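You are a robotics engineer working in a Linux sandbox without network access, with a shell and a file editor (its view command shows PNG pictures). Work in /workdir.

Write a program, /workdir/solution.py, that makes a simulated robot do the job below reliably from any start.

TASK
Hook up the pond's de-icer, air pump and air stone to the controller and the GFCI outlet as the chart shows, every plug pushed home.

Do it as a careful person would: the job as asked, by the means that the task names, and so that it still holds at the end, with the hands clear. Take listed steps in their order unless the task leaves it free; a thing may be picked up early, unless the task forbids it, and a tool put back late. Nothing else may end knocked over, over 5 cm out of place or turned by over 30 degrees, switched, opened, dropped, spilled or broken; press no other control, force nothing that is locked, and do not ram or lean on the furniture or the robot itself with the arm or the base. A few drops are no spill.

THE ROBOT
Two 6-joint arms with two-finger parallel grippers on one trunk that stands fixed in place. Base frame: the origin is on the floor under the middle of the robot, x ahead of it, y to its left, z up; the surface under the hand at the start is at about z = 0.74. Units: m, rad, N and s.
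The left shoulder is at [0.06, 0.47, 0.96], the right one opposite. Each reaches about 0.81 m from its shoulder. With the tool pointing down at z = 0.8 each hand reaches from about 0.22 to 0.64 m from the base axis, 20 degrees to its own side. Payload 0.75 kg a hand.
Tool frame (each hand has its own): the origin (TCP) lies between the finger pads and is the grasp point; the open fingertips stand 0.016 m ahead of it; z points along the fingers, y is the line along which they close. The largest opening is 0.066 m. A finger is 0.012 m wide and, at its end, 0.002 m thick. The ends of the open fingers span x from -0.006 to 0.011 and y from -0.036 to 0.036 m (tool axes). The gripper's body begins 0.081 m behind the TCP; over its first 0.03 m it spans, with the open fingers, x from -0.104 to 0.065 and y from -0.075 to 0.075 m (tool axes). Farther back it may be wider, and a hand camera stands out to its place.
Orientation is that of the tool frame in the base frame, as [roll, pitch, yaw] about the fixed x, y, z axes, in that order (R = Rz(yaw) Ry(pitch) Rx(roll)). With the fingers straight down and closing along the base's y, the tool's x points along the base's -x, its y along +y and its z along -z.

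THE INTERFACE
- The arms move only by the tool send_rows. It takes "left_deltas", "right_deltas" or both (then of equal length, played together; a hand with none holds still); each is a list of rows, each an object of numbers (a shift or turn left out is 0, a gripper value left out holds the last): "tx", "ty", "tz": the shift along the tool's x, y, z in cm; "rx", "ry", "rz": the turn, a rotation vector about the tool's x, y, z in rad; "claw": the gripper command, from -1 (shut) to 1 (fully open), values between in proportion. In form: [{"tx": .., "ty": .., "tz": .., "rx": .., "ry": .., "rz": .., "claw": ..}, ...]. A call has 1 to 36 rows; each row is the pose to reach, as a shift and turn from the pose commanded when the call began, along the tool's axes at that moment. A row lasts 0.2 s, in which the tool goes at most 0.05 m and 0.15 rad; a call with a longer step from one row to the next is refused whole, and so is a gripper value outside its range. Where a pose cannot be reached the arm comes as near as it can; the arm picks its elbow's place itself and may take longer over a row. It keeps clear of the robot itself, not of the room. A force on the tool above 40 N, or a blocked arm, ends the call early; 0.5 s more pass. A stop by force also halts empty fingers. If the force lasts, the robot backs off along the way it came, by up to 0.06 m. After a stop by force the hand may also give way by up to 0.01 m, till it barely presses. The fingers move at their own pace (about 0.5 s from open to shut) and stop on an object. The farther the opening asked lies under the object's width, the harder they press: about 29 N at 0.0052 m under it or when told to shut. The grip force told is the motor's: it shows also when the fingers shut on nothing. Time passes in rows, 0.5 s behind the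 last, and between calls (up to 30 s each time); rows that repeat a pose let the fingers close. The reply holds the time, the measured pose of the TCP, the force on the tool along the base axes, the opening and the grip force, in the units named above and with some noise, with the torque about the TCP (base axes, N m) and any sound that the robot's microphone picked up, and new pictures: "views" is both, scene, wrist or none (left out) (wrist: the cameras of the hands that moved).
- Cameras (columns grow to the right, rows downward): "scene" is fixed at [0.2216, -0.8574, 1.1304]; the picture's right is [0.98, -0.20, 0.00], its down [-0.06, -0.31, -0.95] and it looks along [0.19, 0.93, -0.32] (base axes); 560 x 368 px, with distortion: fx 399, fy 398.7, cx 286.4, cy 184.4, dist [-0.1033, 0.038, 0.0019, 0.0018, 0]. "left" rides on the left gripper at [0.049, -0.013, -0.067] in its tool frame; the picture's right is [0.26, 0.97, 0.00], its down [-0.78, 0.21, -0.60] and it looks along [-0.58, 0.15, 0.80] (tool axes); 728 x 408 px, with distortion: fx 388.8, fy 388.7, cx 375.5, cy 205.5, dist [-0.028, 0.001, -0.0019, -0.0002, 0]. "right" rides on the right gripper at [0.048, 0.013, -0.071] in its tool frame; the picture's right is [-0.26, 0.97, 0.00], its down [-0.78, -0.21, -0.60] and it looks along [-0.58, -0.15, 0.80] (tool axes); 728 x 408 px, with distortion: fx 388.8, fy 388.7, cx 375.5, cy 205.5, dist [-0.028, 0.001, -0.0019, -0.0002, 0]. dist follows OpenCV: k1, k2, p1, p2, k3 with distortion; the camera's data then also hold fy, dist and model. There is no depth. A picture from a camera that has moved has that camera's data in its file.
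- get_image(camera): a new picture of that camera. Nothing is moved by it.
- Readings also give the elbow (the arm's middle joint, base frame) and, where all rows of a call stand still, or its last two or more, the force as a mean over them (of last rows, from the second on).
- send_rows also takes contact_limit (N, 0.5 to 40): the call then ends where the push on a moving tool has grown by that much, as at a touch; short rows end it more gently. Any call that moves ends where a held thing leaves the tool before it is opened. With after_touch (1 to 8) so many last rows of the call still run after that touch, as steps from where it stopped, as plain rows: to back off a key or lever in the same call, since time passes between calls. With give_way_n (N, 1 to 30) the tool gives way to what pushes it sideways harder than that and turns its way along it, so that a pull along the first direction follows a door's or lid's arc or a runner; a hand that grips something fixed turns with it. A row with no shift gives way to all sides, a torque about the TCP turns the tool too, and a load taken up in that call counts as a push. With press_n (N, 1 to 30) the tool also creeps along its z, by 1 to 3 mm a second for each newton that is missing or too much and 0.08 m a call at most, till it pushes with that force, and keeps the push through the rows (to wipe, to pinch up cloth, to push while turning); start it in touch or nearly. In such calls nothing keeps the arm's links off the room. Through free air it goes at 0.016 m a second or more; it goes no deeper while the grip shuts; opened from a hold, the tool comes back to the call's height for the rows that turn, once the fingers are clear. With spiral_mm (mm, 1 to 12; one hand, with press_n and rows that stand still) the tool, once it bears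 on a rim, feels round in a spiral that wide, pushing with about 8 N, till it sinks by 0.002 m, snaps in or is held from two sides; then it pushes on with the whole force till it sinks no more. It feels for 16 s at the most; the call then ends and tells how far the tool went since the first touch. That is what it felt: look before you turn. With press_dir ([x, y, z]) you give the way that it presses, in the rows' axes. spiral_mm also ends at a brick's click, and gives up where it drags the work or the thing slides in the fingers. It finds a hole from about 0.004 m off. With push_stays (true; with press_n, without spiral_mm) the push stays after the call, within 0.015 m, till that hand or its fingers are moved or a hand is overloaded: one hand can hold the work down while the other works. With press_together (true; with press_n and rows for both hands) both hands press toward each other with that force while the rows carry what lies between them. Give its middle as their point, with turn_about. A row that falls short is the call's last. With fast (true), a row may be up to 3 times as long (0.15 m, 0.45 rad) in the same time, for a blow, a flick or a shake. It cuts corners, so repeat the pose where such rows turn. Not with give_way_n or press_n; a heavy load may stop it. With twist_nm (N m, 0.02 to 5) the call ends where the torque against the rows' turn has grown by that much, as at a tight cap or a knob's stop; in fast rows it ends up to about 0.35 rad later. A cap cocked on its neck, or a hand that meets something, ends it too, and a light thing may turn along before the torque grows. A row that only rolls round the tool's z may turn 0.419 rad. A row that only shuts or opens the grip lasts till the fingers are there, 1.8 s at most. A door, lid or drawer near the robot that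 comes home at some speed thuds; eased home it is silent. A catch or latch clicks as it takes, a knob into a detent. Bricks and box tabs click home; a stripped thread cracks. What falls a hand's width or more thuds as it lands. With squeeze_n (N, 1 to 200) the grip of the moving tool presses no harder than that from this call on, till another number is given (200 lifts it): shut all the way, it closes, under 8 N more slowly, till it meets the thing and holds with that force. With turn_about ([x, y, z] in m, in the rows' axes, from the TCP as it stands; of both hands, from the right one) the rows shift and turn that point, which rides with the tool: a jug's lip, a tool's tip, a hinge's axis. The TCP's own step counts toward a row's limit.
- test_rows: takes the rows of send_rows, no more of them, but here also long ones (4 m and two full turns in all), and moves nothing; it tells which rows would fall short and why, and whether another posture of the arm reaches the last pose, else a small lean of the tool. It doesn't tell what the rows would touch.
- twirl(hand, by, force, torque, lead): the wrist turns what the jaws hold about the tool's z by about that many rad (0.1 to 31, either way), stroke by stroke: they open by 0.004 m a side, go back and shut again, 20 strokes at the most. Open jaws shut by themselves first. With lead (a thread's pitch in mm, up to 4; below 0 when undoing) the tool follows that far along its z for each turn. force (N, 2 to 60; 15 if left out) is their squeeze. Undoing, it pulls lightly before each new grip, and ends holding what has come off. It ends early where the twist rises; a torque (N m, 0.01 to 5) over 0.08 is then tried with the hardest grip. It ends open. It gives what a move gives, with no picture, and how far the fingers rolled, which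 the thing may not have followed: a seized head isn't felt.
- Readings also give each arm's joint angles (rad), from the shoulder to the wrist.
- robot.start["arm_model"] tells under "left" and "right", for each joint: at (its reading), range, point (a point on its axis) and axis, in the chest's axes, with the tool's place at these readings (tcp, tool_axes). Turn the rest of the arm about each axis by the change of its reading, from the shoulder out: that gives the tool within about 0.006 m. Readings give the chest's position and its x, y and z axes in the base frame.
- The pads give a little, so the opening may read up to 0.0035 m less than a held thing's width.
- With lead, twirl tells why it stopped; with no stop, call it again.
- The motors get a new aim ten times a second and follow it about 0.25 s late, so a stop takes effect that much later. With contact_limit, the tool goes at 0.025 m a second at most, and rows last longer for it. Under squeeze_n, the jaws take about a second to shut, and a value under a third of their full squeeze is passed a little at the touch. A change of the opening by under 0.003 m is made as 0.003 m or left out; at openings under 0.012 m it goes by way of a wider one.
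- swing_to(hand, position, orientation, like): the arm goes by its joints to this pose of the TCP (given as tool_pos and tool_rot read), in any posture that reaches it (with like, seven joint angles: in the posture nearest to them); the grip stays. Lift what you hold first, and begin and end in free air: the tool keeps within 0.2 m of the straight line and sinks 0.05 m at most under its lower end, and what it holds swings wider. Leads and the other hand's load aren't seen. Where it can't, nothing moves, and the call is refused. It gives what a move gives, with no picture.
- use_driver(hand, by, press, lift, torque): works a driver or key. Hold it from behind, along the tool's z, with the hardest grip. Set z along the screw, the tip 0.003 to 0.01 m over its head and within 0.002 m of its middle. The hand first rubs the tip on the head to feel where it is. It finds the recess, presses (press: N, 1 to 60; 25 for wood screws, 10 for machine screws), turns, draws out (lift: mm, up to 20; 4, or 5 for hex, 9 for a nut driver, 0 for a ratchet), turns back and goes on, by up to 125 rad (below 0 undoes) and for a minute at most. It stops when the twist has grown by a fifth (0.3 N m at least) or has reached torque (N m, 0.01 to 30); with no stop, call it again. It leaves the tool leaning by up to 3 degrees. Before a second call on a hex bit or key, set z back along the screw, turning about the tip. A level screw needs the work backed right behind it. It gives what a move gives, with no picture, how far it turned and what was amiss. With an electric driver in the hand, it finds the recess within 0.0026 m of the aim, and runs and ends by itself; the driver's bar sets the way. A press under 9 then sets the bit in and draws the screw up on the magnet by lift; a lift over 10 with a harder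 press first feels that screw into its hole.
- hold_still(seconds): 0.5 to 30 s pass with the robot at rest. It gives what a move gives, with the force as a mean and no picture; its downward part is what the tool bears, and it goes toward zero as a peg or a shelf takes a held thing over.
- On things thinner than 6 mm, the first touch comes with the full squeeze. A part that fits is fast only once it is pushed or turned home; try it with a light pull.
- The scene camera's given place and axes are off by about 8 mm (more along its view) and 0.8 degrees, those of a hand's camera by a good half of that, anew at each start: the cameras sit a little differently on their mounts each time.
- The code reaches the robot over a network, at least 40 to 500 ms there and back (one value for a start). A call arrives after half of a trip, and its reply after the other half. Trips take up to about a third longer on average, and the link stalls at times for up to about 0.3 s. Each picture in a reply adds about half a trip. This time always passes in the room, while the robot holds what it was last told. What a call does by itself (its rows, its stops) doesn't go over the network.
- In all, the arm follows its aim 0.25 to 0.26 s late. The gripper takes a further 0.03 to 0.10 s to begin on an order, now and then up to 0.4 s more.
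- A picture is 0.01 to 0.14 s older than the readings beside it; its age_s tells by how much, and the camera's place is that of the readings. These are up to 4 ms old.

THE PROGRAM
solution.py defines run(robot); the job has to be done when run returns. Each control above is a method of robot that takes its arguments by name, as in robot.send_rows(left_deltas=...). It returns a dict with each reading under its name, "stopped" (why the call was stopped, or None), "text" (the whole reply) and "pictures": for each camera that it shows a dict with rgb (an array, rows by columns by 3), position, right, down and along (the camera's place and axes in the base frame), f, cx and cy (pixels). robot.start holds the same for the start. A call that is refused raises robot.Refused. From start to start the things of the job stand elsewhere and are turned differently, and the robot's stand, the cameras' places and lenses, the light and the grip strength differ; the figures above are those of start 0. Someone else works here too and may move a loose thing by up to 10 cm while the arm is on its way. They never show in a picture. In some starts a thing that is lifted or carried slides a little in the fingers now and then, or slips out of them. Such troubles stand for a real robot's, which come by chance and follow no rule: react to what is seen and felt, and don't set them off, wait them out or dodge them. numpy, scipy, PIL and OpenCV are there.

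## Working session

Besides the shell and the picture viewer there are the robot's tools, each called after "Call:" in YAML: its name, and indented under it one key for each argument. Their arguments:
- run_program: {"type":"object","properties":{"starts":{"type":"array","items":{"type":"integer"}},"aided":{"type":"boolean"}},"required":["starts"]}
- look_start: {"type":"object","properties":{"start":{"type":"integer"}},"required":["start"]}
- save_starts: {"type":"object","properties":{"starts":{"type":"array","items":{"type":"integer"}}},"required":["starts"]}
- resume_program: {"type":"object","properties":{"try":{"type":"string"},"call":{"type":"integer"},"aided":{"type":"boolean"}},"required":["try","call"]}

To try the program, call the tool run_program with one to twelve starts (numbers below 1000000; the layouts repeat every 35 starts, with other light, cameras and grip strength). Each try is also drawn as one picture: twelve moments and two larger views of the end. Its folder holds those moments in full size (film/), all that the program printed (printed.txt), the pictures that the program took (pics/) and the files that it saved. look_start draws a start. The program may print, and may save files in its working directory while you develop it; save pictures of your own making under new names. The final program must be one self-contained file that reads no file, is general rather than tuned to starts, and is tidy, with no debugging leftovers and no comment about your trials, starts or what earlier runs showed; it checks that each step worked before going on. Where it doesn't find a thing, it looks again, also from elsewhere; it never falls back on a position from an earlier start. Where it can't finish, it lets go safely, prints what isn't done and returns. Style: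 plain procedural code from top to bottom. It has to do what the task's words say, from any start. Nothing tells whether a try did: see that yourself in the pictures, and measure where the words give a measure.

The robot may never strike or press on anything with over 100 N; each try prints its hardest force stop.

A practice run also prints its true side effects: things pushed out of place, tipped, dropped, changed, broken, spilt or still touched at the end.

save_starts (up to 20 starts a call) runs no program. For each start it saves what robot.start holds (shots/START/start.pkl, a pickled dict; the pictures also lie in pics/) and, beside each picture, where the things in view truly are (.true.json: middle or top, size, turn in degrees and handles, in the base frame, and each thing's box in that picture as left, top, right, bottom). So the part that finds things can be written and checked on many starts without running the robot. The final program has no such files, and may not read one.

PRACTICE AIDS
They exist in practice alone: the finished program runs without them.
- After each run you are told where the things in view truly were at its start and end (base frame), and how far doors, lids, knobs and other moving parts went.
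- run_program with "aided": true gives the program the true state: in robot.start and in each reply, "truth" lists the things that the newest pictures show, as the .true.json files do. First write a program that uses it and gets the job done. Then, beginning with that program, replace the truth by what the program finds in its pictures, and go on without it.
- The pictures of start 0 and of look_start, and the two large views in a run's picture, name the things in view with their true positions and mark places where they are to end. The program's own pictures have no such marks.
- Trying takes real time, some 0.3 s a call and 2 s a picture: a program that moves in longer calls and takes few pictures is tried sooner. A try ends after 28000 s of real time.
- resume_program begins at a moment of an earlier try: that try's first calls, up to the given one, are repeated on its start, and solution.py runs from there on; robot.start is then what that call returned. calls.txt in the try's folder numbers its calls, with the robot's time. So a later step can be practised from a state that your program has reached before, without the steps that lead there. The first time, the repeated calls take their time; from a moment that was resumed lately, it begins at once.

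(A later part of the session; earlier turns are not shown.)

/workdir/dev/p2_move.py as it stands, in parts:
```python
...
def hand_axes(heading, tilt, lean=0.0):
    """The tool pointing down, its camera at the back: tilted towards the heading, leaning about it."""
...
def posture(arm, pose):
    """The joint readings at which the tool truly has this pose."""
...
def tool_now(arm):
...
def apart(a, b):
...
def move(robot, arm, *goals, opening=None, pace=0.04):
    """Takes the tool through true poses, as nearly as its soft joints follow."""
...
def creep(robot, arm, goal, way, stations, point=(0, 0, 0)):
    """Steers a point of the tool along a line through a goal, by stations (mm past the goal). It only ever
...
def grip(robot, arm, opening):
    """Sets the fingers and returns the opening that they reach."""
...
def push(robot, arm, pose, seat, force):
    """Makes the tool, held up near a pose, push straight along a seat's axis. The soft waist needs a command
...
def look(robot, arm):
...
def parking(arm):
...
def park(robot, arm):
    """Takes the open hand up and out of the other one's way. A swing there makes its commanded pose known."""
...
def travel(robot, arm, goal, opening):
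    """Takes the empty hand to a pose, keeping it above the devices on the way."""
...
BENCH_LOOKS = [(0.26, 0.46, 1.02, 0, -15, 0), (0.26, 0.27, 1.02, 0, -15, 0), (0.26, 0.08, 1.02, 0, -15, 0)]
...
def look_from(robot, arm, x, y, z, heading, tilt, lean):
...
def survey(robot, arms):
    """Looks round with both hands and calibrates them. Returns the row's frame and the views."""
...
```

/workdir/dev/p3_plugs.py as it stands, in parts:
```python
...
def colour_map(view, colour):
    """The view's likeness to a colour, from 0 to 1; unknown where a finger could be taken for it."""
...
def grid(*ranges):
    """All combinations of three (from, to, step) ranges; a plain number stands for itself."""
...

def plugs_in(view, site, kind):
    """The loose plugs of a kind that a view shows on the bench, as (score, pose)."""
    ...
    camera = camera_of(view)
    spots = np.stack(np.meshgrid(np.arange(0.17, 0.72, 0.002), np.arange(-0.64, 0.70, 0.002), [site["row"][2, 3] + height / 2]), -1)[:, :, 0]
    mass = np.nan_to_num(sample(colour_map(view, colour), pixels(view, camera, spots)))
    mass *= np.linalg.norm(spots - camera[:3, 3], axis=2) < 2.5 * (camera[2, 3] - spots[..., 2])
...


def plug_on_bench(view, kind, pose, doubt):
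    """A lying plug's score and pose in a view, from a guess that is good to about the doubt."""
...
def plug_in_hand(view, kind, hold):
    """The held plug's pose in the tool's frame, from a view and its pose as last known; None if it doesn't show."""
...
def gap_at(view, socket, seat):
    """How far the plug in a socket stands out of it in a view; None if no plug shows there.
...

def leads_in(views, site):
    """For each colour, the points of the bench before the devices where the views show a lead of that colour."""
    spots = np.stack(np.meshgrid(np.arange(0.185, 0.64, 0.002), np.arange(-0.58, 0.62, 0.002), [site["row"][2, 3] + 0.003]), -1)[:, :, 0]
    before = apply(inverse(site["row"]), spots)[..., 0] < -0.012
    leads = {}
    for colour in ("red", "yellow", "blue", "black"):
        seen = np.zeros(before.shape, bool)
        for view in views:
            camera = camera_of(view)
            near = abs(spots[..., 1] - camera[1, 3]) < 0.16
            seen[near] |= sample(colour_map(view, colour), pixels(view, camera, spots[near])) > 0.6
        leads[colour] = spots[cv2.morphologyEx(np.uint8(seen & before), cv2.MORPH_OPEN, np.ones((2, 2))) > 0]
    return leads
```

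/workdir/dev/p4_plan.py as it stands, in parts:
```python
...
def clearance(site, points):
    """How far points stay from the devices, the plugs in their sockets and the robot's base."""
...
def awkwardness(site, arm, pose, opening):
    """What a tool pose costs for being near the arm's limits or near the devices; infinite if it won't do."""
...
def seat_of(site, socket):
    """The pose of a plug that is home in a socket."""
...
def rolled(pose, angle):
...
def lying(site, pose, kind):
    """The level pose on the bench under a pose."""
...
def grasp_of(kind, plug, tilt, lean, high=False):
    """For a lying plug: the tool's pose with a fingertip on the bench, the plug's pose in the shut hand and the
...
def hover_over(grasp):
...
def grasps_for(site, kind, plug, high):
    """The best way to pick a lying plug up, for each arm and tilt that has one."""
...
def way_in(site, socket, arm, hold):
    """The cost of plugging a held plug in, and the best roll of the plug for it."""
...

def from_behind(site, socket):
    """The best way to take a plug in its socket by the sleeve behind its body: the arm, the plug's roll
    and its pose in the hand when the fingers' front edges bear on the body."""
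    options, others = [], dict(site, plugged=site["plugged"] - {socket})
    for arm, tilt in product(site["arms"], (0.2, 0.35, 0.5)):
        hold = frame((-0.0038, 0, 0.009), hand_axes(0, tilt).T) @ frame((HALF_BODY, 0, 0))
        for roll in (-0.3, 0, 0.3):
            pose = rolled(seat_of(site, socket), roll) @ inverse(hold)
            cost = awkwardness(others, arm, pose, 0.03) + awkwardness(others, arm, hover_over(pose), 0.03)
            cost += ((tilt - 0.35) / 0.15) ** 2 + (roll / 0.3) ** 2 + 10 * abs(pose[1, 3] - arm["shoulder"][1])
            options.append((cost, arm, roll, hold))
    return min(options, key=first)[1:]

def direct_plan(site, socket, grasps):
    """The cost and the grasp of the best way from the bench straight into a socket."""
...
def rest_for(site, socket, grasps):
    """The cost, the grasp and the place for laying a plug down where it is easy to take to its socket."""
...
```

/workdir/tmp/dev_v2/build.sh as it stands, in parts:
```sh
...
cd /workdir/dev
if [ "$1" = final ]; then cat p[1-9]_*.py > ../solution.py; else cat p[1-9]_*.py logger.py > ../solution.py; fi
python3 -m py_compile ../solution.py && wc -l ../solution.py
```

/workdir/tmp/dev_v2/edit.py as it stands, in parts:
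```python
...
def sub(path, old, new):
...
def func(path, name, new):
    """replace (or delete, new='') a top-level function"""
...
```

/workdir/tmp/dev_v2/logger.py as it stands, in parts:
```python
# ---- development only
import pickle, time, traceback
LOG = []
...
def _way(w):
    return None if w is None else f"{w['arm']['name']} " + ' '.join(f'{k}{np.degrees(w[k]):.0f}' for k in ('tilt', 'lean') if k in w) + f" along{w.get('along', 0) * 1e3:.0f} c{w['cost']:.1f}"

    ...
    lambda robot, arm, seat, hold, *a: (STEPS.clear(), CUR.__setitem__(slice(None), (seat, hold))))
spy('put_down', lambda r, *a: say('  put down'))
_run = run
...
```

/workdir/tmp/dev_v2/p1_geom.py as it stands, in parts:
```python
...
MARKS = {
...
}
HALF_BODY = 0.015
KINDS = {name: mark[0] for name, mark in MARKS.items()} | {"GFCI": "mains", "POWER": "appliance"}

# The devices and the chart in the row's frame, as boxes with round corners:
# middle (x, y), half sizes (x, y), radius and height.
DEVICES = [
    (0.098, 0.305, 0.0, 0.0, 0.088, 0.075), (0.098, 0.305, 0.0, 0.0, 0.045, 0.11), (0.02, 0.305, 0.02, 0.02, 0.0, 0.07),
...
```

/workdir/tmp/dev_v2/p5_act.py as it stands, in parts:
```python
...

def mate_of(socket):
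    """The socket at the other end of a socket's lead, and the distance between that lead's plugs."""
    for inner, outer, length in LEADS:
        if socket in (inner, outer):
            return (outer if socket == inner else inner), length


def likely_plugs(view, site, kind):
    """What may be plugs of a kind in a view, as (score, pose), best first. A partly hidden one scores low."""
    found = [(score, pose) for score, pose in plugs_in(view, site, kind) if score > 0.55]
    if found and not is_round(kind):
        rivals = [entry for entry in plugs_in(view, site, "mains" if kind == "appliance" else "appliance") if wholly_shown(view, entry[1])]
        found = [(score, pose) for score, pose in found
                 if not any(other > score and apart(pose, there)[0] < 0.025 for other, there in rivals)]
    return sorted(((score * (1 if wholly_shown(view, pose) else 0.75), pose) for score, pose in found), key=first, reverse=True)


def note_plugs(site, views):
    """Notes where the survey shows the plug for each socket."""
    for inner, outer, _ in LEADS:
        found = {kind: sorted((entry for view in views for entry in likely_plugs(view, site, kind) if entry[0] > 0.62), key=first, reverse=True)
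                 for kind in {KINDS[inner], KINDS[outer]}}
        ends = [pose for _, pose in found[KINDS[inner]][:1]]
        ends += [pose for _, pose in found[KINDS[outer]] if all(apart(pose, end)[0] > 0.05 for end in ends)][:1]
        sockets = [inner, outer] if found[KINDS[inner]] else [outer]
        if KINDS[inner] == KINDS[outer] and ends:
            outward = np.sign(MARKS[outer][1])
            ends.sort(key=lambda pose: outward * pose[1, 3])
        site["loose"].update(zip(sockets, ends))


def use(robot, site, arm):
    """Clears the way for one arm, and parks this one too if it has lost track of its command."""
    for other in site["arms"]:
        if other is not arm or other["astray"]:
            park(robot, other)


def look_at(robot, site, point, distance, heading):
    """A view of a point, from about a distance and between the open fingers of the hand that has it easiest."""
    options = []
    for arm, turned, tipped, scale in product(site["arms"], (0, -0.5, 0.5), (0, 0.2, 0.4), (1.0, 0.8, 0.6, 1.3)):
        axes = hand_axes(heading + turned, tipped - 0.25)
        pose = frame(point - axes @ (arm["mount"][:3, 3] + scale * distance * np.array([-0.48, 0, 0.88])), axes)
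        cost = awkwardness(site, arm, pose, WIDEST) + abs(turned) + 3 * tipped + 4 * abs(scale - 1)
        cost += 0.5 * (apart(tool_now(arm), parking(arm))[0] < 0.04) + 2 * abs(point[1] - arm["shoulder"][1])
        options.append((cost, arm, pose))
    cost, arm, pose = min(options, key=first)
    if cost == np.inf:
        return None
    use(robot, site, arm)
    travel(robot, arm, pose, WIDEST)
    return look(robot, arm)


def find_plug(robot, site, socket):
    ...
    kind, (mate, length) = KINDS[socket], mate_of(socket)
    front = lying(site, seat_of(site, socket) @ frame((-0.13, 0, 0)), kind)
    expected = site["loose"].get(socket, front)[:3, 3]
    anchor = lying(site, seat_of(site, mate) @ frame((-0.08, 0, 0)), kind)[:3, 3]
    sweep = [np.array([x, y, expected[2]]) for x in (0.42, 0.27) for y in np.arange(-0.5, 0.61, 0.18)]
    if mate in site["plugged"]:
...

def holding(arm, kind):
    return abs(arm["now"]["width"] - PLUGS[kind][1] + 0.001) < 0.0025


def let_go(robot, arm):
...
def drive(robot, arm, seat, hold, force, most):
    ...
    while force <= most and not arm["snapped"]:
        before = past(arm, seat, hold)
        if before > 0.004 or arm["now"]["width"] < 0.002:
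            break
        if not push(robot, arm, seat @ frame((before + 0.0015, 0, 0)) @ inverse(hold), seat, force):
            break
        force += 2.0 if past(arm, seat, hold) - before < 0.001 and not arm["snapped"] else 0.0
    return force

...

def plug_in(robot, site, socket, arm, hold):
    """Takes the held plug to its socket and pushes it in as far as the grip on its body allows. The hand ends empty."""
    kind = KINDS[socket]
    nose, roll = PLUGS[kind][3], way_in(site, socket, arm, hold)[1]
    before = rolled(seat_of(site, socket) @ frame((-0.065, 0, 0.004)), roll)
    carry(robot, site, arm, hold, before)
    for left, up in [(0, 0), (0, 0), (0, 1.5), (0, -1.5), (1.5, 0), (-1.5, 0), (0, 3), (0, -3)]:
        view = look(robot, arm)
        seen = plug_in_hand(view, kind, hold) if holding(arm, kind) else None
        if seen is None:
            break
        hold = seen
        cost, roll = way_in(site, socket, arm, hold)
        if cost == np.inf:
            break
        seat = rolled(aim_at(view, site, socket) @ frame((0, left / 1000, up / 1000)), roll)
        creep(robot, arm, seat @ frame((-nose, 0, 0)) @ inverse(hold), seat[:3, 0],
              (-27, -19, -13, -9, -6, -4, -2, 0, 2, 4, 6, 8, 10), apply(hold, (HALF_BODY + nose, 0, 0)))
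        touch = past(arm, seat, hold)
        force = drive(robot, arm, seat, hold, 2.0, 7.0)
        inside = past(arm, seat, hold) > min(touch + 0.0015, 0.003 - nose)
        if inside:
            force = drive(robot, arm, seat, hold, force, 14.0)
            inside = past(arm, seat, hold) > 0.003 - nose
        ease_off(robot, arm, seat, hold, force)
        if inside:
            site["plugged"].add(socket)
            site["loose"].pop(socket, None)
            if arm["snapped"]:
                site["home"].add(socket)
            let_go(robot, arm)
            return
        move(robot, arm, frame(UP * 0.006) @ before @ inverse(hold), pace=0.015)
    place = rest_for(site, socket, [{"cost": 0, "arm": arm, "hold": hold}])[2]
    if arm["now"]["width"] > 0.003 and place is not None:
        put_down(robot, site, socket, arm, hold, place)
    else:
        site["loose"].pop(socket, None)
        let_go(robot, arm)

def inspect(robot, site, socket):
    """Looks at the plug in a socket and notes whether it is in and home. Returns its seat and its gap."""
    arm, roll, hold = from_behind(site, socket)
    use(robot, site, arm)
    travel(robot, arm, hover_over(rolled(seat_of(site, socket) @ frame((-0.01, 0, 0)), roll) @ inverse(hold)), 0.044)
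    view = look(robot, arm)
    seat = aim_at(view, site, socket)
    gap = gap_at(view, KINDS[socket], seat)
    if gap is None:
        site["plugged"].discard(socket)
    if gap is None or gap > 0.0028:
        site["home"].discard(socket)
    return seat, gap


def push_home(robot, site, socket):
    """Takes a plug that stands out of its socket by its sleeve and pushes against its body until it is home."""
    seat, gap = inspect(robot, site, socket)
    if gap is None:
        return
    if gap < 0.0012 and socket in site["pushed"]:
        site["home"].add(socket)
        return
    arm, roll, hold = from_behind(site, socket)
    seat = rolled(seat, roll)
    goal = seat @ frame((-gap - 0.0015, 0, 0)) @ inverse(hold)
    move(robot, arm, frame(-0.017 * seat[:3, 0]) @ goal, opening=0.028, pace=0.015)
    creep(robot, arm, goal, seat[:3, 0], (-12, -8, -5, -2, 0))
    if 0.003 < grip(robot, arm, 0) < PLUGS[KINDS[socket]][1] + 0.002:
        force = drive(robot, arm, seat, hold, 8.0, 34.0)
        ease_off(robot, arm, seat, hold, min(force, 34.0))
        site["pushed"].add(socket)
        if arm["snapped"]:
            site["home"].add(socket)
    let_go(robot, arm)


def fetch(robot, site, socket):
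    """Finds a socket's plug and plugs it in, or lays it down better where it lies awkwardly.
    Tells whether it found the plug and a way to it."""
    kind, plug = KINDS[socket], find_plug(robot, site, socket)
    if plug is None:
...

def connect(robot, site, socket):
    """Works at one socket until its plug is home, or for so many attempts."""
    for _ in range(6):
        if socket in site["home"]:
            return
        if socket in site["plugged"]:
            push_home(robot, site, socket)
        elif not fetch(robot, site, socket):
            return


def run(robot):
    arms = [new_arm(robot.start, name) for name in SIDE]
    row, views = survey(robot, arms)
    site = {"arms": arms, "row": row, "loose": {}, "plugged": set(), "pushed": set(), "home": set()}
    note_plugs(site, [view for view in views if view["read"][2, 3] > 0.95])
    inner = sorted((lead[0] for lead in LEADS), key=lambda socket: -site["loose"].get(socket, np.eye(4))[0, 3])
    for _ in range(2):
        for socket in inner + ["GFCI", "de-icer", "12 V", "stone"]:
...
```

View /workdir/tmp/v.png

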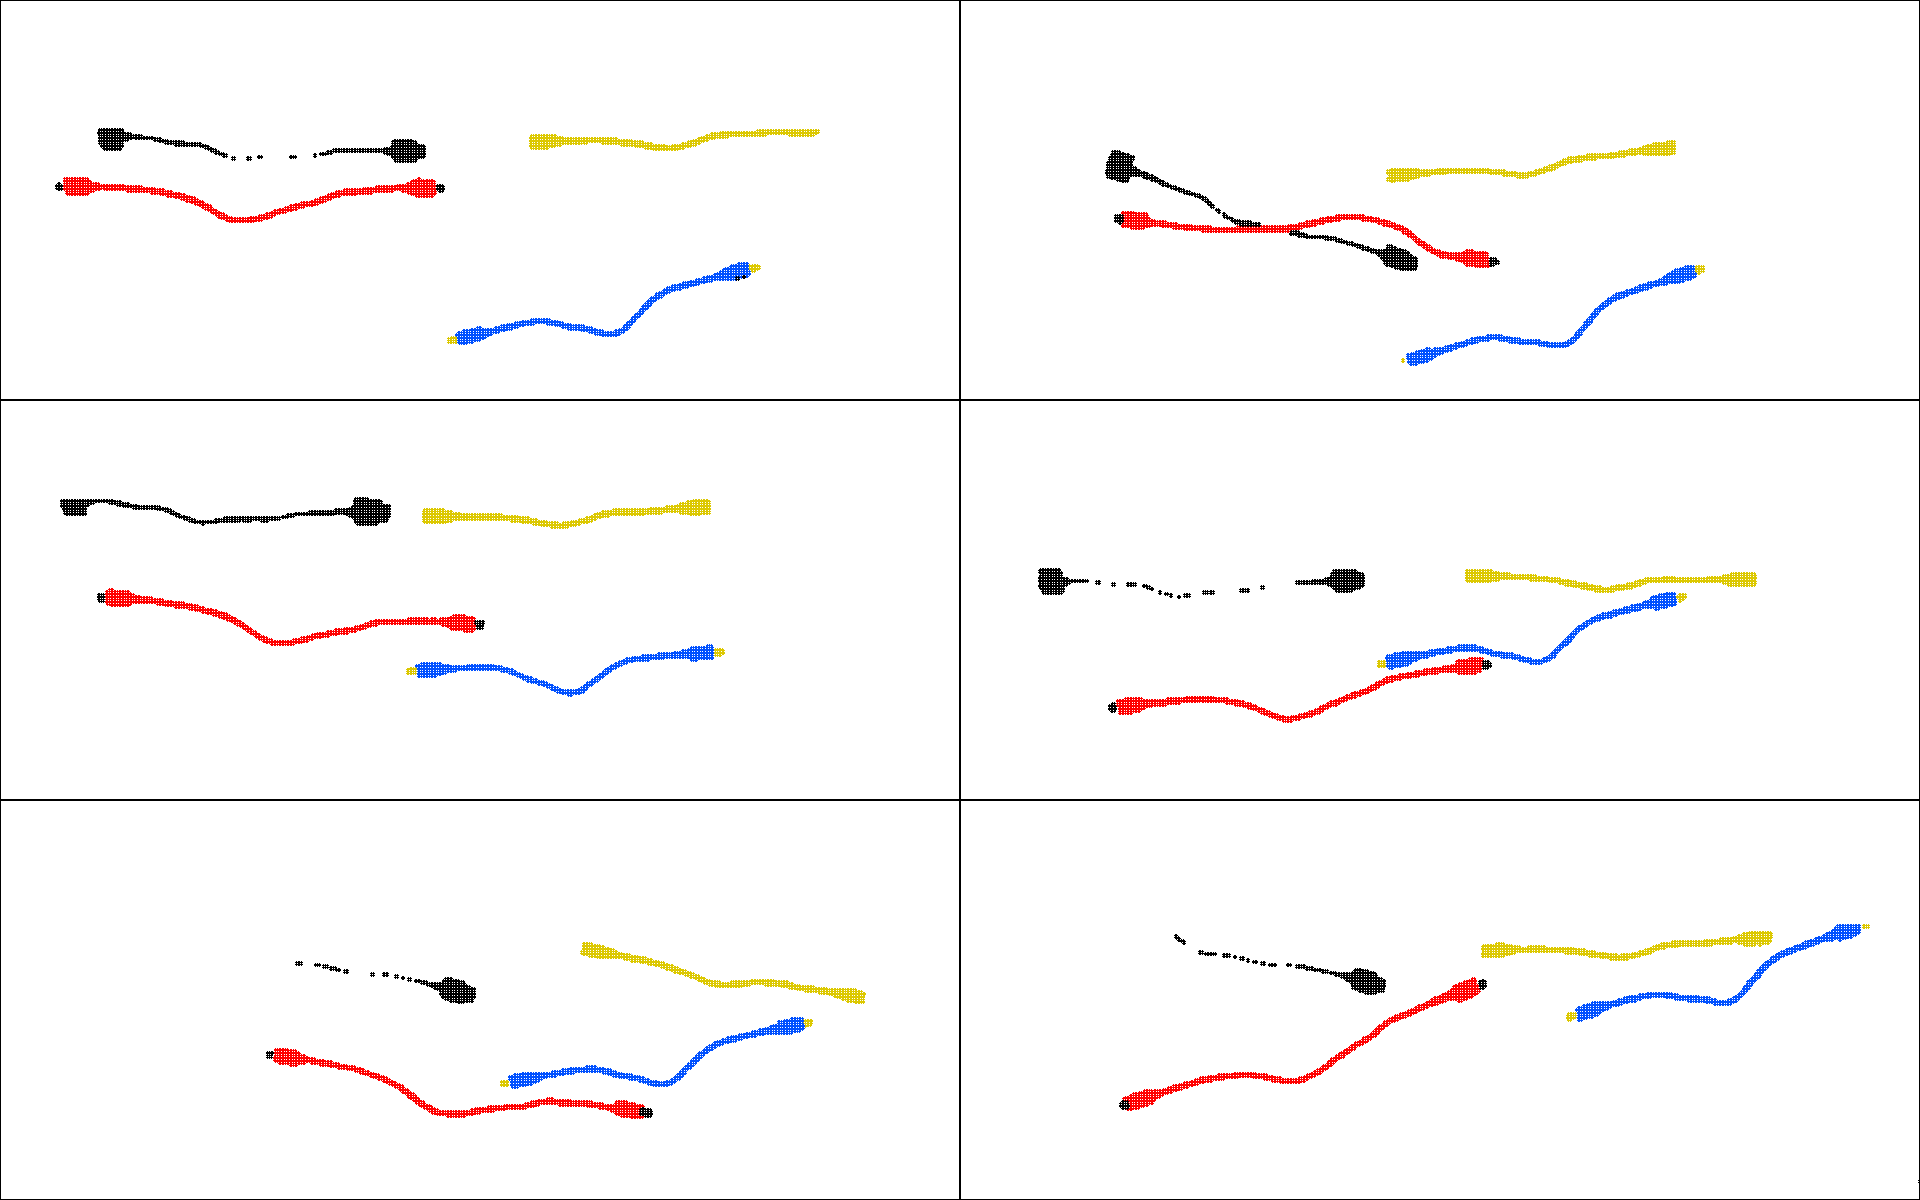

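```bash
cd /workdir; python3 - <<'E'
import sys; sys.path.insert(0,'dev')
from edit import *
func(P3,'leads_in','''def leads_in(views, site):
    """For each colour, the points of the open bench where the views show a lead of that colour."""
    spots = bench_spots(site, 0.003)
    x, y, _ = apply(inverse(site["row"]), spots).transpose(2, 0, 1)
    bare = (spots[..., 0] > BASE_FRONT + 0.012) & ((x < -0.012) | (y > 0.42) | (y < -0.39))
    leads = {}
    for colour, least in (("red", 0.6), ("yellow", 0.6), ("blue", 0.6), ("black", 0.42)):
        seen = np.zeros(bare.shape, np.uint8)
        for view in views:
            camera = camera_of(view)
            near = bare & (abs(spots[..., 1] - camera[1, 3]) < 0.14)
            seen[near] |= sample(colour_map(view, colour), pixels(view, camera, spots[near])) > least
        leads[colour] = spots[cv2.morphologyEx(seen, cv2.MORPH_OPEN, np.ones((2, 2))) > 0]
    return leads
''')
sub(P3,'''def plugs_in(view, site, kind):''','''def bench_spots(site, height):
    """A 2 mm raster at a height over the bench."""
    rasters = np.meshgrid(np.arange(0.17, 0.72, 0.002), np.arange(-0.64, 0.70, 0.002), site["row"][2, 3] + height)
    return np.stack(rasters, -1)[:, :, 0]


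def plugs_in(view, site, kind):''')
sub(P3,'''    spots = np.stack(np.meshgrid(np.arange(0.17, 0.72, 0.002), np.arange(-0.64, 0.70, 0.002), [site["row"][2, 3] + height / 2]), -1)[:, :, 0]
''','''    spots = bench_spots(site, height / 2)
''')
func(P4,'from_behind','''def from_behind(site, socket):
    """The best way to take a plug in its socket by the sleeve behind its body: the arm, the plug's roll
    and its pose in the hand when the fingers' front edges bear on the body."""
    options, others = [], dict(site, plugged=site["plugged"] - {socket})
    for arm, tilt, roll in product(site["arms"], (0.2, 0.35, 0.5), (-0.3, 0, 0.3)):
        hold = frame((-0.0038, 0, 0.009), hand_axes(0, tilt).T) @ frame((HALF_BODY, 0, 0))
        pose = rolled(seat_of(site, socket), roll) @ inverse(hold)
        cost = awkwardness(others, arm, pose, 0.03) + awkwardness(others, arm, hover_over(pose), 0.03)
        cost += ((tilt - 0.35) / 0.15) ** 2 + (roll / 0.3) ** 2 + 10 * abs(pose[1, 3] - arm["shoulder"][1])
        options.append((cost, arm, roll, hold))
    return min(options, key=first)[1:]
''')
s=open('dev/p4_plan.py').read()
s+='''

def mate_of(socket):
    """The socket at the other end of a socket's lead, and the distance between that lead's plugs."""
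    for inner, outer, length in LEADS:
        if socket in (inner, outer):
            return (outer if socket == inner else inner), length


def before(site, socket, distance):
    """The point of the bench at a distance before a socket."""
    return apply(site["row"], (-distance, MARKS[socket][1], 0))


def distances(points, point):
    return np.linalg.norm(points[:, :2] - point[:2], axis=1)


def cord_grasps(site, cord, others, end):
    """Ways to pinch a cord where it lies straight and alone, those nearest to an end first: (arm, pose)."""
    for point in cord[np.argsort(distances(cord, end))][::6]:
        near = cord[distances(cord, point) < 0.013]
        middle = near.mean(0) - UP * 0.002
        spreads, ways = np.linalg.eigh(np.cov(near[:, :2].T, bias=True))
        if spreads[0] > 0.0028 ** 2 or spreads[1] < 0.006 ** 2 or distances(others, middle).min(initial=1) < 0.02:
            continue
        options = []
        for arm, flip, tilt in product(site["arms"], (0, np.pi), (0, 0.25, 0.5)):
            pose = frame(middle, hand_axes(np.arctan2(ways[1, 1], ways[0, 1]) + flip, tilt)) @ frame((-0.003, 0, -0.016))
            cost = awkwardness(site, arm, pose, 0.03) + awkwardness(site, arm, hover_over(pose), 0.03)
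            options.append((cost + tilt + abs(posture(arm, pose)[5]), arm, pose))
        if min(options, key=first)[0] < 6:
            yield min(options, key=first)[1:]


def drag_for(site, socket, leads, end):
    """How to drag the loose end of a socket's lead into the open: the arm, its pose on the cord
    and the shift; None if there is no way."""
    colour, (mate, length) = MARKS[socket][0], mate_of(socket)
    cord, others = leads[colour], np.vstack([points for name, points in leads.items() if name != colour])
    anchor = before(site, mate, 0.06)
    if mate in site["plugged"]:
        cord = cord[(distances(cord, anchor) > 0.05) & (distances(cord, anchor) < length)]
    if len(cord) < 20:
        return None
    end = cord[distances(cord, anchor).argmax()] if end is None else end
    for arm, pose in cord_grasps(site, cord, others, end):
        free = length - 0.09 - np.linalg.norm(pose[:3, 3] - end)
        taut = max(free, np.linalg.norm(pose[:3, 3] - anchor)) if mate in site["plugged"] else np.inf
        options = [(np.inf, None)]
        for shift in grid((-0.16, 0.12, 0.02), (-0.16, 0.16, 0.02), 0):
            place = end + shift
            if np.linalg.norm(shift) > 0.05 and np.linalg.norm(pose[:3, 3] + shift - anchor) < taut:
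                cost = 8 * max(1 - distances(others, place).min(initial=1) / 0.04, 0) + 10 * np.linalg.norm(shift)
                cost += 20 * max(1 - clearance(site, place[None])[0] / 0.11, 0) + 10 * np.linalg.norm(place - before(site, socket, 0.16))
                options.append((cost + awkwardness(site, arm, frame(shift) @ pose, 0.03), shift))
        if min(options, key=first)[0] < 16:
            return arm, pose, min(options, key=first)[1]
    return None
'''
open('dev/p4_plan.py','w').write(s)
func(P5,'mate_of','')
func(P5,'look_at','''def look_at(robot, site, point, distance, heading):
    """A view of a point, from about a distance and between the open fingers of the hand that has it easiest."""
    options = []
    for arm, turned, tipped, scale in product(site["arms"], (0, -0.5, 0.5), (0, 0.2, 0.4), (1.0, 0.8, 1.3)):
        axes = hand_axes(heading + turned, tipped - 0.25)
        pose = frame(point - axes @ (arm["mount"][:3, 3] + scale * distance * np.array([-0.48, 0, 0.88])), axes)
        cost = max(awkwardness(site, arm, frame(UP * up) @ pose, WIDEST) for up in (0, -0.025))
        cost += abs(turned) + 3 * tipped + 4 * abs(scale - 1) + 2 * abs(point[1] - arm["shoulder"][1])
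        options.append((cost + 0.5 * (apart(tool_now(arm), parking(arm))[0] < 0.04), arm, pose))
    cost, arm, pose = min(options, key=first)
    if cost == np.inf:
        return None
    use(robot, site, arm)
    travel(robot, arm, pose, WIDEST)
    return look(robot, arm)
''')
sub(P5,'''    front = lying(site, seat_of(site, socket) @ frame((-0.13, 0, 0)), kind)
    expected = site["loose"].get(socket, front)[:3, 3]
    anchor = lying(site, seat_of(site, mate) @ frame((-0.08, 0, 0)), kind)[:3, 3]
''','''    expected = site["loose"][socket][:3, 3] if socket in site["loose"] else before(site, socket, 0.14)
    anchor = before(site, mate, 0.095)
''')
func(P5,'holding','''def holding(arm, kind):
    """Tells whether the shut fingers have a plug's body between them, and no cord with it."""
    return -0.003 < arm["now"]["width"] - PLUGS[kind][1] < -0.0002
''')
func(P5,'pick_up','''def lower_onto(robot, arm, grasp, touch):
    """Brings the fingers down from above a grasp, either until they touch the bench or just to the grasp."""
    stations = (-30, -23, -16, -10, -5) + ((-1, 2, 4, 6, 8, 10, 12) if touch else (-2, 0, 0, 0))
    creep(robot, arm, frame(UP * 0.002 * touch) @ grasp, grasp[:3, 2], stations, (0, 0, 0.016))


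def pick_up(robot, site, kind, plug, way):
    """Picks a lying plug up. Returns its pose in the hand, or None with the hand empty."""
    arm, shape = way["arm"], (way["tilt"], way["lean"], way["high"])
    grasp, hold, opening = grasp_of(kind, plug, *shape)
    use(robot, site, arm)
    travel(robot, arm, hover_over(grasp), opening)
    score, plug = plug_on_bench(look(robot, arm), kind, plug, 0.008)
    grasp = grasp_of(kind, level(plug[:3, 3], np.arctan2(plug[1, 0], plug[0, 0])), *shape)[0]
    if score < 0.6 or awkwardness(site, arm, grasp, opening) == np.inf:
        return None
    lower_onto(robot, arm, grasp, not way["high"])
    grip(robot, arm, 0)
    if holding(arm, kind):
        hold = hold @ frame(((inverse(tool_now(arm) @ hold) @ plug)[0, 3], 0, 0))
        move(robot, arm, frame(UP * 0.01) @ tool_now(arm) @ frame((0, 0, -0.03)), pace=0.012)
        seen = plug_in_hand(look(robot, arm), kind, hold) if holding(arm, kind) else None
        if seen is not None:
            return seen
        if arm["now"]["width"] > 0.003:
            move(robot, arm, frame(UP * 0.004) @ grasp, pace=0.012)
    let_go(robot, arm)
    return None


def drag_out(robot, site, socket, plug):
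    """Drags a plug that can't be taken where it lies, or that doesn't show, into the open by its cord."""
    views = []
    for arm in site["arms"]:
        use(robot, site, arm)
        park(robot, arm)
        views += [look_from(robot, arm, *pose) for pose in BENCH_LOOKS]
    plan = drag_for(site, socket, leads_in(views, site), None if plug is None else plug[:3, 3])
    if plan is None:
        return
    arm, grasp, shift = plan
    use(robot, site, arm)
    travel(robot, arm, hover_over(grasp), 0.026)
    lower_onto(robot, arm, grasp, True)
    if 0.002 < grip(robot, arm, 0) < 0.01:
        move(robot, arm, *(frame(step) @ grasp for step in (UP * 0.025, shift + UP * 0.025, shift + UP * 0.008)), pace=0.01)
        if plug is not None:
            site["loose"][socket] = frame(shift) @ plug
    let_go(robot, arm)
''')
sub(P5,'''        if before > 0.004 or arm["now"]["width"] < 0.002:
            break
        if not push(robot, arm, seat @ frame((before + 0.0015, 0, 0)) @ inverse(hold), seat, force):
            break
        force += 2.0 if past(arm, seat, hold) - before < 0.001 and not arm["snapped"] else 0.0
''','''        if depth > 0.004 or np.hypot(*aside) > 0.005 or arm["now"]["width"] < 0.002:
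            break
        push(robot, arm, seat @ frame((depth + 0.0015, 0, 0)) @ inverse(hold), seat, force)
        force += 2.0 if past(arm, seat, hold) - depth < 0.001 and not arm["snapped"] else 0.0
''')
sub(P5,'''        before = past(arm, seat, hold)
''','''        depth, *aside = (inverse(seat) @ tool_now(arm) @ hold)[:3, 3]
''')
func(P5,'plug_in','''def plug_in(robot, site, socket, arm, hold):
    """Takes the held plug to its socket and pushes it in as far as the grip on its body allows. The hand ends empty."""
    kind = KINDS[socket]
    nose, roll = PLUGS[kind][3], way_in(site, socket, arm, hold)[1]
    waiting = rolled(seat_of(site, socket) @ frame((-0.065, 0, 0.004)), roll)
    carry(robot, site, arm, hold, waiting)
    for left, up in [(0, 0.5), (0, 1), (0, 1.5), (0, -1), (1.5, 0.5), (-1.5, 0.5), (0, 3), (0, -2.5)]:
        view = look(robot, arm)
        seen = plug_in_hand(view, kind, hold) if holding(arm, kind) else None
        if seen is None:
            break
        hold = seen
        cost, roll = way_in(site, socket, arm, hold)
        if cost == np.inf:
            break
        seat = rolled(aim_at(view, site, socket), roll)
        creep(robot, arm, seat @ frame((-nose, left / 1000, up / 1000)) @ inverse(hold), seat[:3, 0],
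              (-27, -19, -13, -9, -6, -4, -2, 0, 2, 4, 6, 8, 10), apply(hold, (HALF_BODY + nose, 0, 0)))
        touch = past(arm, seat, hold)
        force = drive(robot, arm, seat, hold, 2.0, 7.0) if touch > -nose - 0.004 else 0.0
        inside = past(arm, seat, hold) > max(min(touch + 0.0015, 0.003 - nose), -nose - 0.002)
        if inside:
            force = drive(robot, arm, seat, hold, force, BODY_FORCE)
            inside = past(arm, seat, hold) > 0.003 - nose
        ease_off(robot, arm, seat, hold, force)
        if inside or arm["now"]["width"] < 0.003:
            site["plugged"].add(socket)
            if arm["snapped"]:
                site["home"].add(socket)
            break
        move(robot, arm, frame(UP * 0.006) @ waiting @ inverse(hold), pace=0.015)
    site["loose"][socket] = lying(site, tool_now(arm) @ hold, kind)
    if socket not in site["plugged"] and arm["now"]["width"] > 0.003:
        place = rest_for(site, socket, [{"cost": 0, "arm": arm, "hold": hold}])[2]
        if place is not None:
            return put_down(robot, site, socket, arm, hold, place)
    let_go(robot, arm)
''')
func(P5,'inspect','''def inspect(robot, site, socket):
    """Looks at the plug in a socket and notes if it is not there or not home. Returns its seat and its gap."""
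    arm, roll, hold = from_behind(site, socket)
    use(robot, site, arm)
    for back in (0.01, 0.03):
        travel(robot, arm, hover_over(rolled(seat_of(site, socket) @ frame((-back, 0, 0)), roll) @ inverse(hold)), 0.044)
        view = look(robot, arm)
        seat = aim_at(view, site, socket)
        gap = gap_at(view, socket, seat)
        if gap is not None:
            break
    if gap is None:
        site["plugged"].discard(socket)
    if gap is None or gap > 0.002:
        site["home"].discard(socket)
    return seat, gap
''')
func(P5,'push_home','''def push_home(robot, site, socket):
    """Takes a plug that stands out of its socket by its sleeve and pushes against its body until it is home.
    One that hangs by its tip would buckle under that, and is first pushed on by its body."""
    _, width, _, nose = PLUGS[KINDS[socket]]
    seat, gap = inspect(robot, site, socket)
    if gap is None:
        return
    if gap < 0.0012 and socket in site["pushed"]:
        site["home"].add(socket)
        return
    arm, roll, hold = from_behind(site, socket)
    seat, hanging = rolled(seat, roll), gap > nose - 0.0035
    if hanging:
        hold = hold @ frame((-0.016, 0, 0))
    goal = seat @ frame((-gap - 0.0015, 0, 0)) @ inverse(hold)
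    move(robot, arm, frame(-0.017 * seat[:3, 0]) @ goal, opening=width + 0.02 if hanging else 0.028, pace=0.015)
    creep(robot, arm, goal, seat[:3, 0], (-12, -8, -5, -2, 0, 0))
    if 0.003 < grip(robot, arm, 0) < width + 0.002:
        force = drive(robot, arm, seat, hold, *((2.0, BODY_FORCE) if hanging else (8.0, FULL_FORCE)))
        ease_off(robot, arm, seat, hold, force)
        if arm["snapped"] or force > FULL_FORCE:
            site["pushed"].add(socket)
        if arm["snapped"]:
            site["home"].add(socket)
    let_go(robot, arm)
''')
func(P5,'fetch','''def fetch(robot, site, socket, plug, high):
    """Picks a socket's plug up and plugs it in, or lays it down better where it lies awkwardly.
    Tells whether it got hold of it."""
    kind = KINDS[socket]
    grasps = grasps_for(site, kind, plug, high)
    cost, way = direct_plan(site, socket, grasps)
    place = None
    if cost > 16:
        _, way, place = rest_for(site, socket, grasps)
    hold = None if way is None else pick_up(robot, site, kind, plug, way)
    if hold is not None and place is not None:
        put_down(robot, site, socket, way["arm"], hold, place)
    elif hold is not None:
        plug_in(robot, site, socket, way["arm"], hold)
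    return hold is not None
''')
func(P5,'connect','''def connect(robot, site, socket):
    """Works at one socket until its plug is home, or for so many steps."""
    misses = 0
    for _ in range(10):
        if socket in site["home"]:
            return
        if socket in site["plugged"]:
            push_home(robot, site, socket)
            continue
        plug = find_plug(robot, site, socket)
        if plug is not None:
            plug = site["loose"][socket] = lying(site, plug, KINDS[socket])
        if plug is None or misses == 2:
            drag_out(robot, site, socket, plug)
            misses = 0
        elif not fetch(robot, site, socket, plug, high=misses == 1):
            misses += 1
''')
func(P5,'run','''def hook_up(robot, site):
    """Connects lead after lead, the one nearest to the devices first, checks all the plugs and mends what is amiss."""
    leads = sorted(LEADS, key=lambda lead: -site["loose"].get(lead[0], np.eye(4))[0, 3])
    for _ in range(3):
        for inner, outer, _ in leads:
            connect(robot, site, inner)
            connect(robot, site, outer)
        for socket in MARKS:
            if socket in site["plugged"]:
                inspect(robot, site, socket)
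        if len(site["home"]) == len(MARKS):
            return


def run(robot):
    arms = [new_arm(robot.start, name) for name in SIDE]
    site = {"arms": arms, "loose": {}, "plugged": set(), "pushed": set(), "home": set()}
    try:
        site["row"], views = survey(robot, arms)
        if site["row"] is None:
            print("The devices could not be made out.")
        else:
            note_plugs(site, [view for view in views if view["read"][2, 3] > 0.95])
            hook_up(robot, site)
        for arm in arms:
            park(robot, arm)
    except robot.Refused as refusal:
        print("A move was refused:", refusal)
        for arm in arms:
            let_go(robot, arm)
    missing = [socket for socket in MARKS if socket not in site["home"]]
    if missing:
        print("Not done: no plug is home in", ", ".join(missing))
''')
sub(P1,'HALF_BODY = 0.015\n','HALF_BODY = 0.015\n\n# The push that a grip on a plug\'s body carries without slipping, and the hardest push that a plug gets.\nBODY_FORCE, FULL_FORCE = 14.0, 32.0\n\n')
sub('logger.py',"spy('put_down',","""spy('drag_for', lambda r, site, socket, leads, end: say('  DRAG', None if end is None else end * 1e3, {k: len(v) for k, v in leads.items()}, r and (r[0]['name'], r[1][:3, 3] * 1e3, r[2] * 1e3)))
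spy('command', lambda r, robot, arm, *a: LOG[-1].update(aims={arm['name']: arm['aim']}))
spy('park', lambda r, robot, arm: LOG[-1].setdefault('aims', {}).update({arm['name']: arm['aim']}))
for _n in ('find_plug', 'push_home'): spy(_n, None, lambda robot, site, *a: LOG[-1].update(site=copy.deepcopy({k: site[k] for k in ('loose', 'plugged', 'pushed', 'home')})))
spy('put_down',""")
sub('logger.py',"import pickle, time, traceback","import copy, pickle, time, traceback")
sub('logger.py',"""f" along{w.get('along', 0) * 1e3:.0f} c""","""f" {'HIGH' if w.get('high') else ''} c""")
E
grep -n "spy('command'" dev/logger.py; sed -n '/^def ease_off/,/^def plug_in/p' dev/p5_act.py
```

```text
105:spy('command', _creep_at, only_under=['creep'])
118:spy('command', lambda r, robot, arm, *a: LOG[-1].update(aims={arm['name']: arm['aim']}))
def ease_off(robot, arm, seat, hold, force):
    """Gives a plug that has snapped home a last push, and takes the force off."""
    for load in ([force] if arm["snapped"] else []) + [0.0]:
        push(robot, arm, seat @ frame((past(arm, seat, hold), 0, 0)) @ inverse(hold), seat, load)


def plug_in(robot, site, socket, arm, hold):
```

```bash
cd /workdir; ls dev runs; wc -l dev/*.py; cat dev/build.sh
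```

```text
dev:
a6.py
boxes.py
build.sh
e1.py
e2.py
e3.py
e4.py
e5.py
e6.py
e7.py
edit.py
errfit.py
explib.py
fingerfit.py
fingerfit2.py
fric.py
fric2.py
grip.py
inhand.py
lib.py
logger.py
marks.py
old_p1.py
old_p2.py
p1_geom.py
p2_move.py
p3_plugs.py
p4_plan.py
p5_act.py
pins.py
pushes.py
r159.py
rect.py
resume.py
sfm.py
shape.py
shapefit.py
stiff.py
stiff2.py
t_black.py
t_cal.py
t_find.py
t_gap.py
t_plan.py
t_smoke.py
trace.py
trace2.py
view.py

runs:
002_start1
003_start0
004_start0
004_start12
005_start0
006_start0
007_start0
008_start0
009_start0
010_start0
011_start0
011_start1
011_start2
012_start0
012_start1
012_start2
012_start3
012_start4
012_start5
013_start4
    13 dev/a6.py
    16 dev/boxes.py
    27 dev/e1.py
    25 dev/e2.py
    72 dev/e3.py
    45 dev/e4.py
     9 dev/e5.py
    39 dev/e6.py
    29 dev/e7.py
    16 dev/edit.py
    48 dev/errfit.py
    86 dev/explib.py
    70 dev/fingerfit.py
    70 dev/fingerfit2.py
    26 dev/fric.py
    30 dev/fric2.py
    18 dev/grip.py
    33 dev/inhand.py
    30 dev/lib.py
   134 dev/logger.py
    20 dev/marks.py
   393 dev/old_p1.py
   120 dev/old_p2.py
   432 dev/p1_geom.py
   190 dev/p2_move.py
   201 dev/p3_plugs.py
   190 dev/p4_plan.py
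   350 dev/p5_act.py
    28 dev/pins.py
    11 dev/pushes.py
     7 dev/r159.py
    47 dev/rect.py
    25 dev/resume.py
    88 dev/sfm.py
    21 dev/shape.py
    43 dev/shapefit.py
    26 dev/stiff.py
    14 dev/stiff2.py
    19 dev/t_black.py
    26 dev/t_cal.py
    11 dev/t_find.py
    23 dev/t_gap.py
    10 dev/t_plan.py
    11 dev/t_smoke.py
    26 dev/trace.py
    19 dev/trace2.py
    20 dev/view.py
  3207 total
#!/bin/bash
# build.sh [final]
cd /workdir/dev
if [ "$1" = final ]; then cat p[1-9]_*.py > ../solution.py; else cat p[1-9]_*.py logger.py > ../solution.py; fi
python3 -m py_compile ../solution.py && wc -l ../solution.py
```

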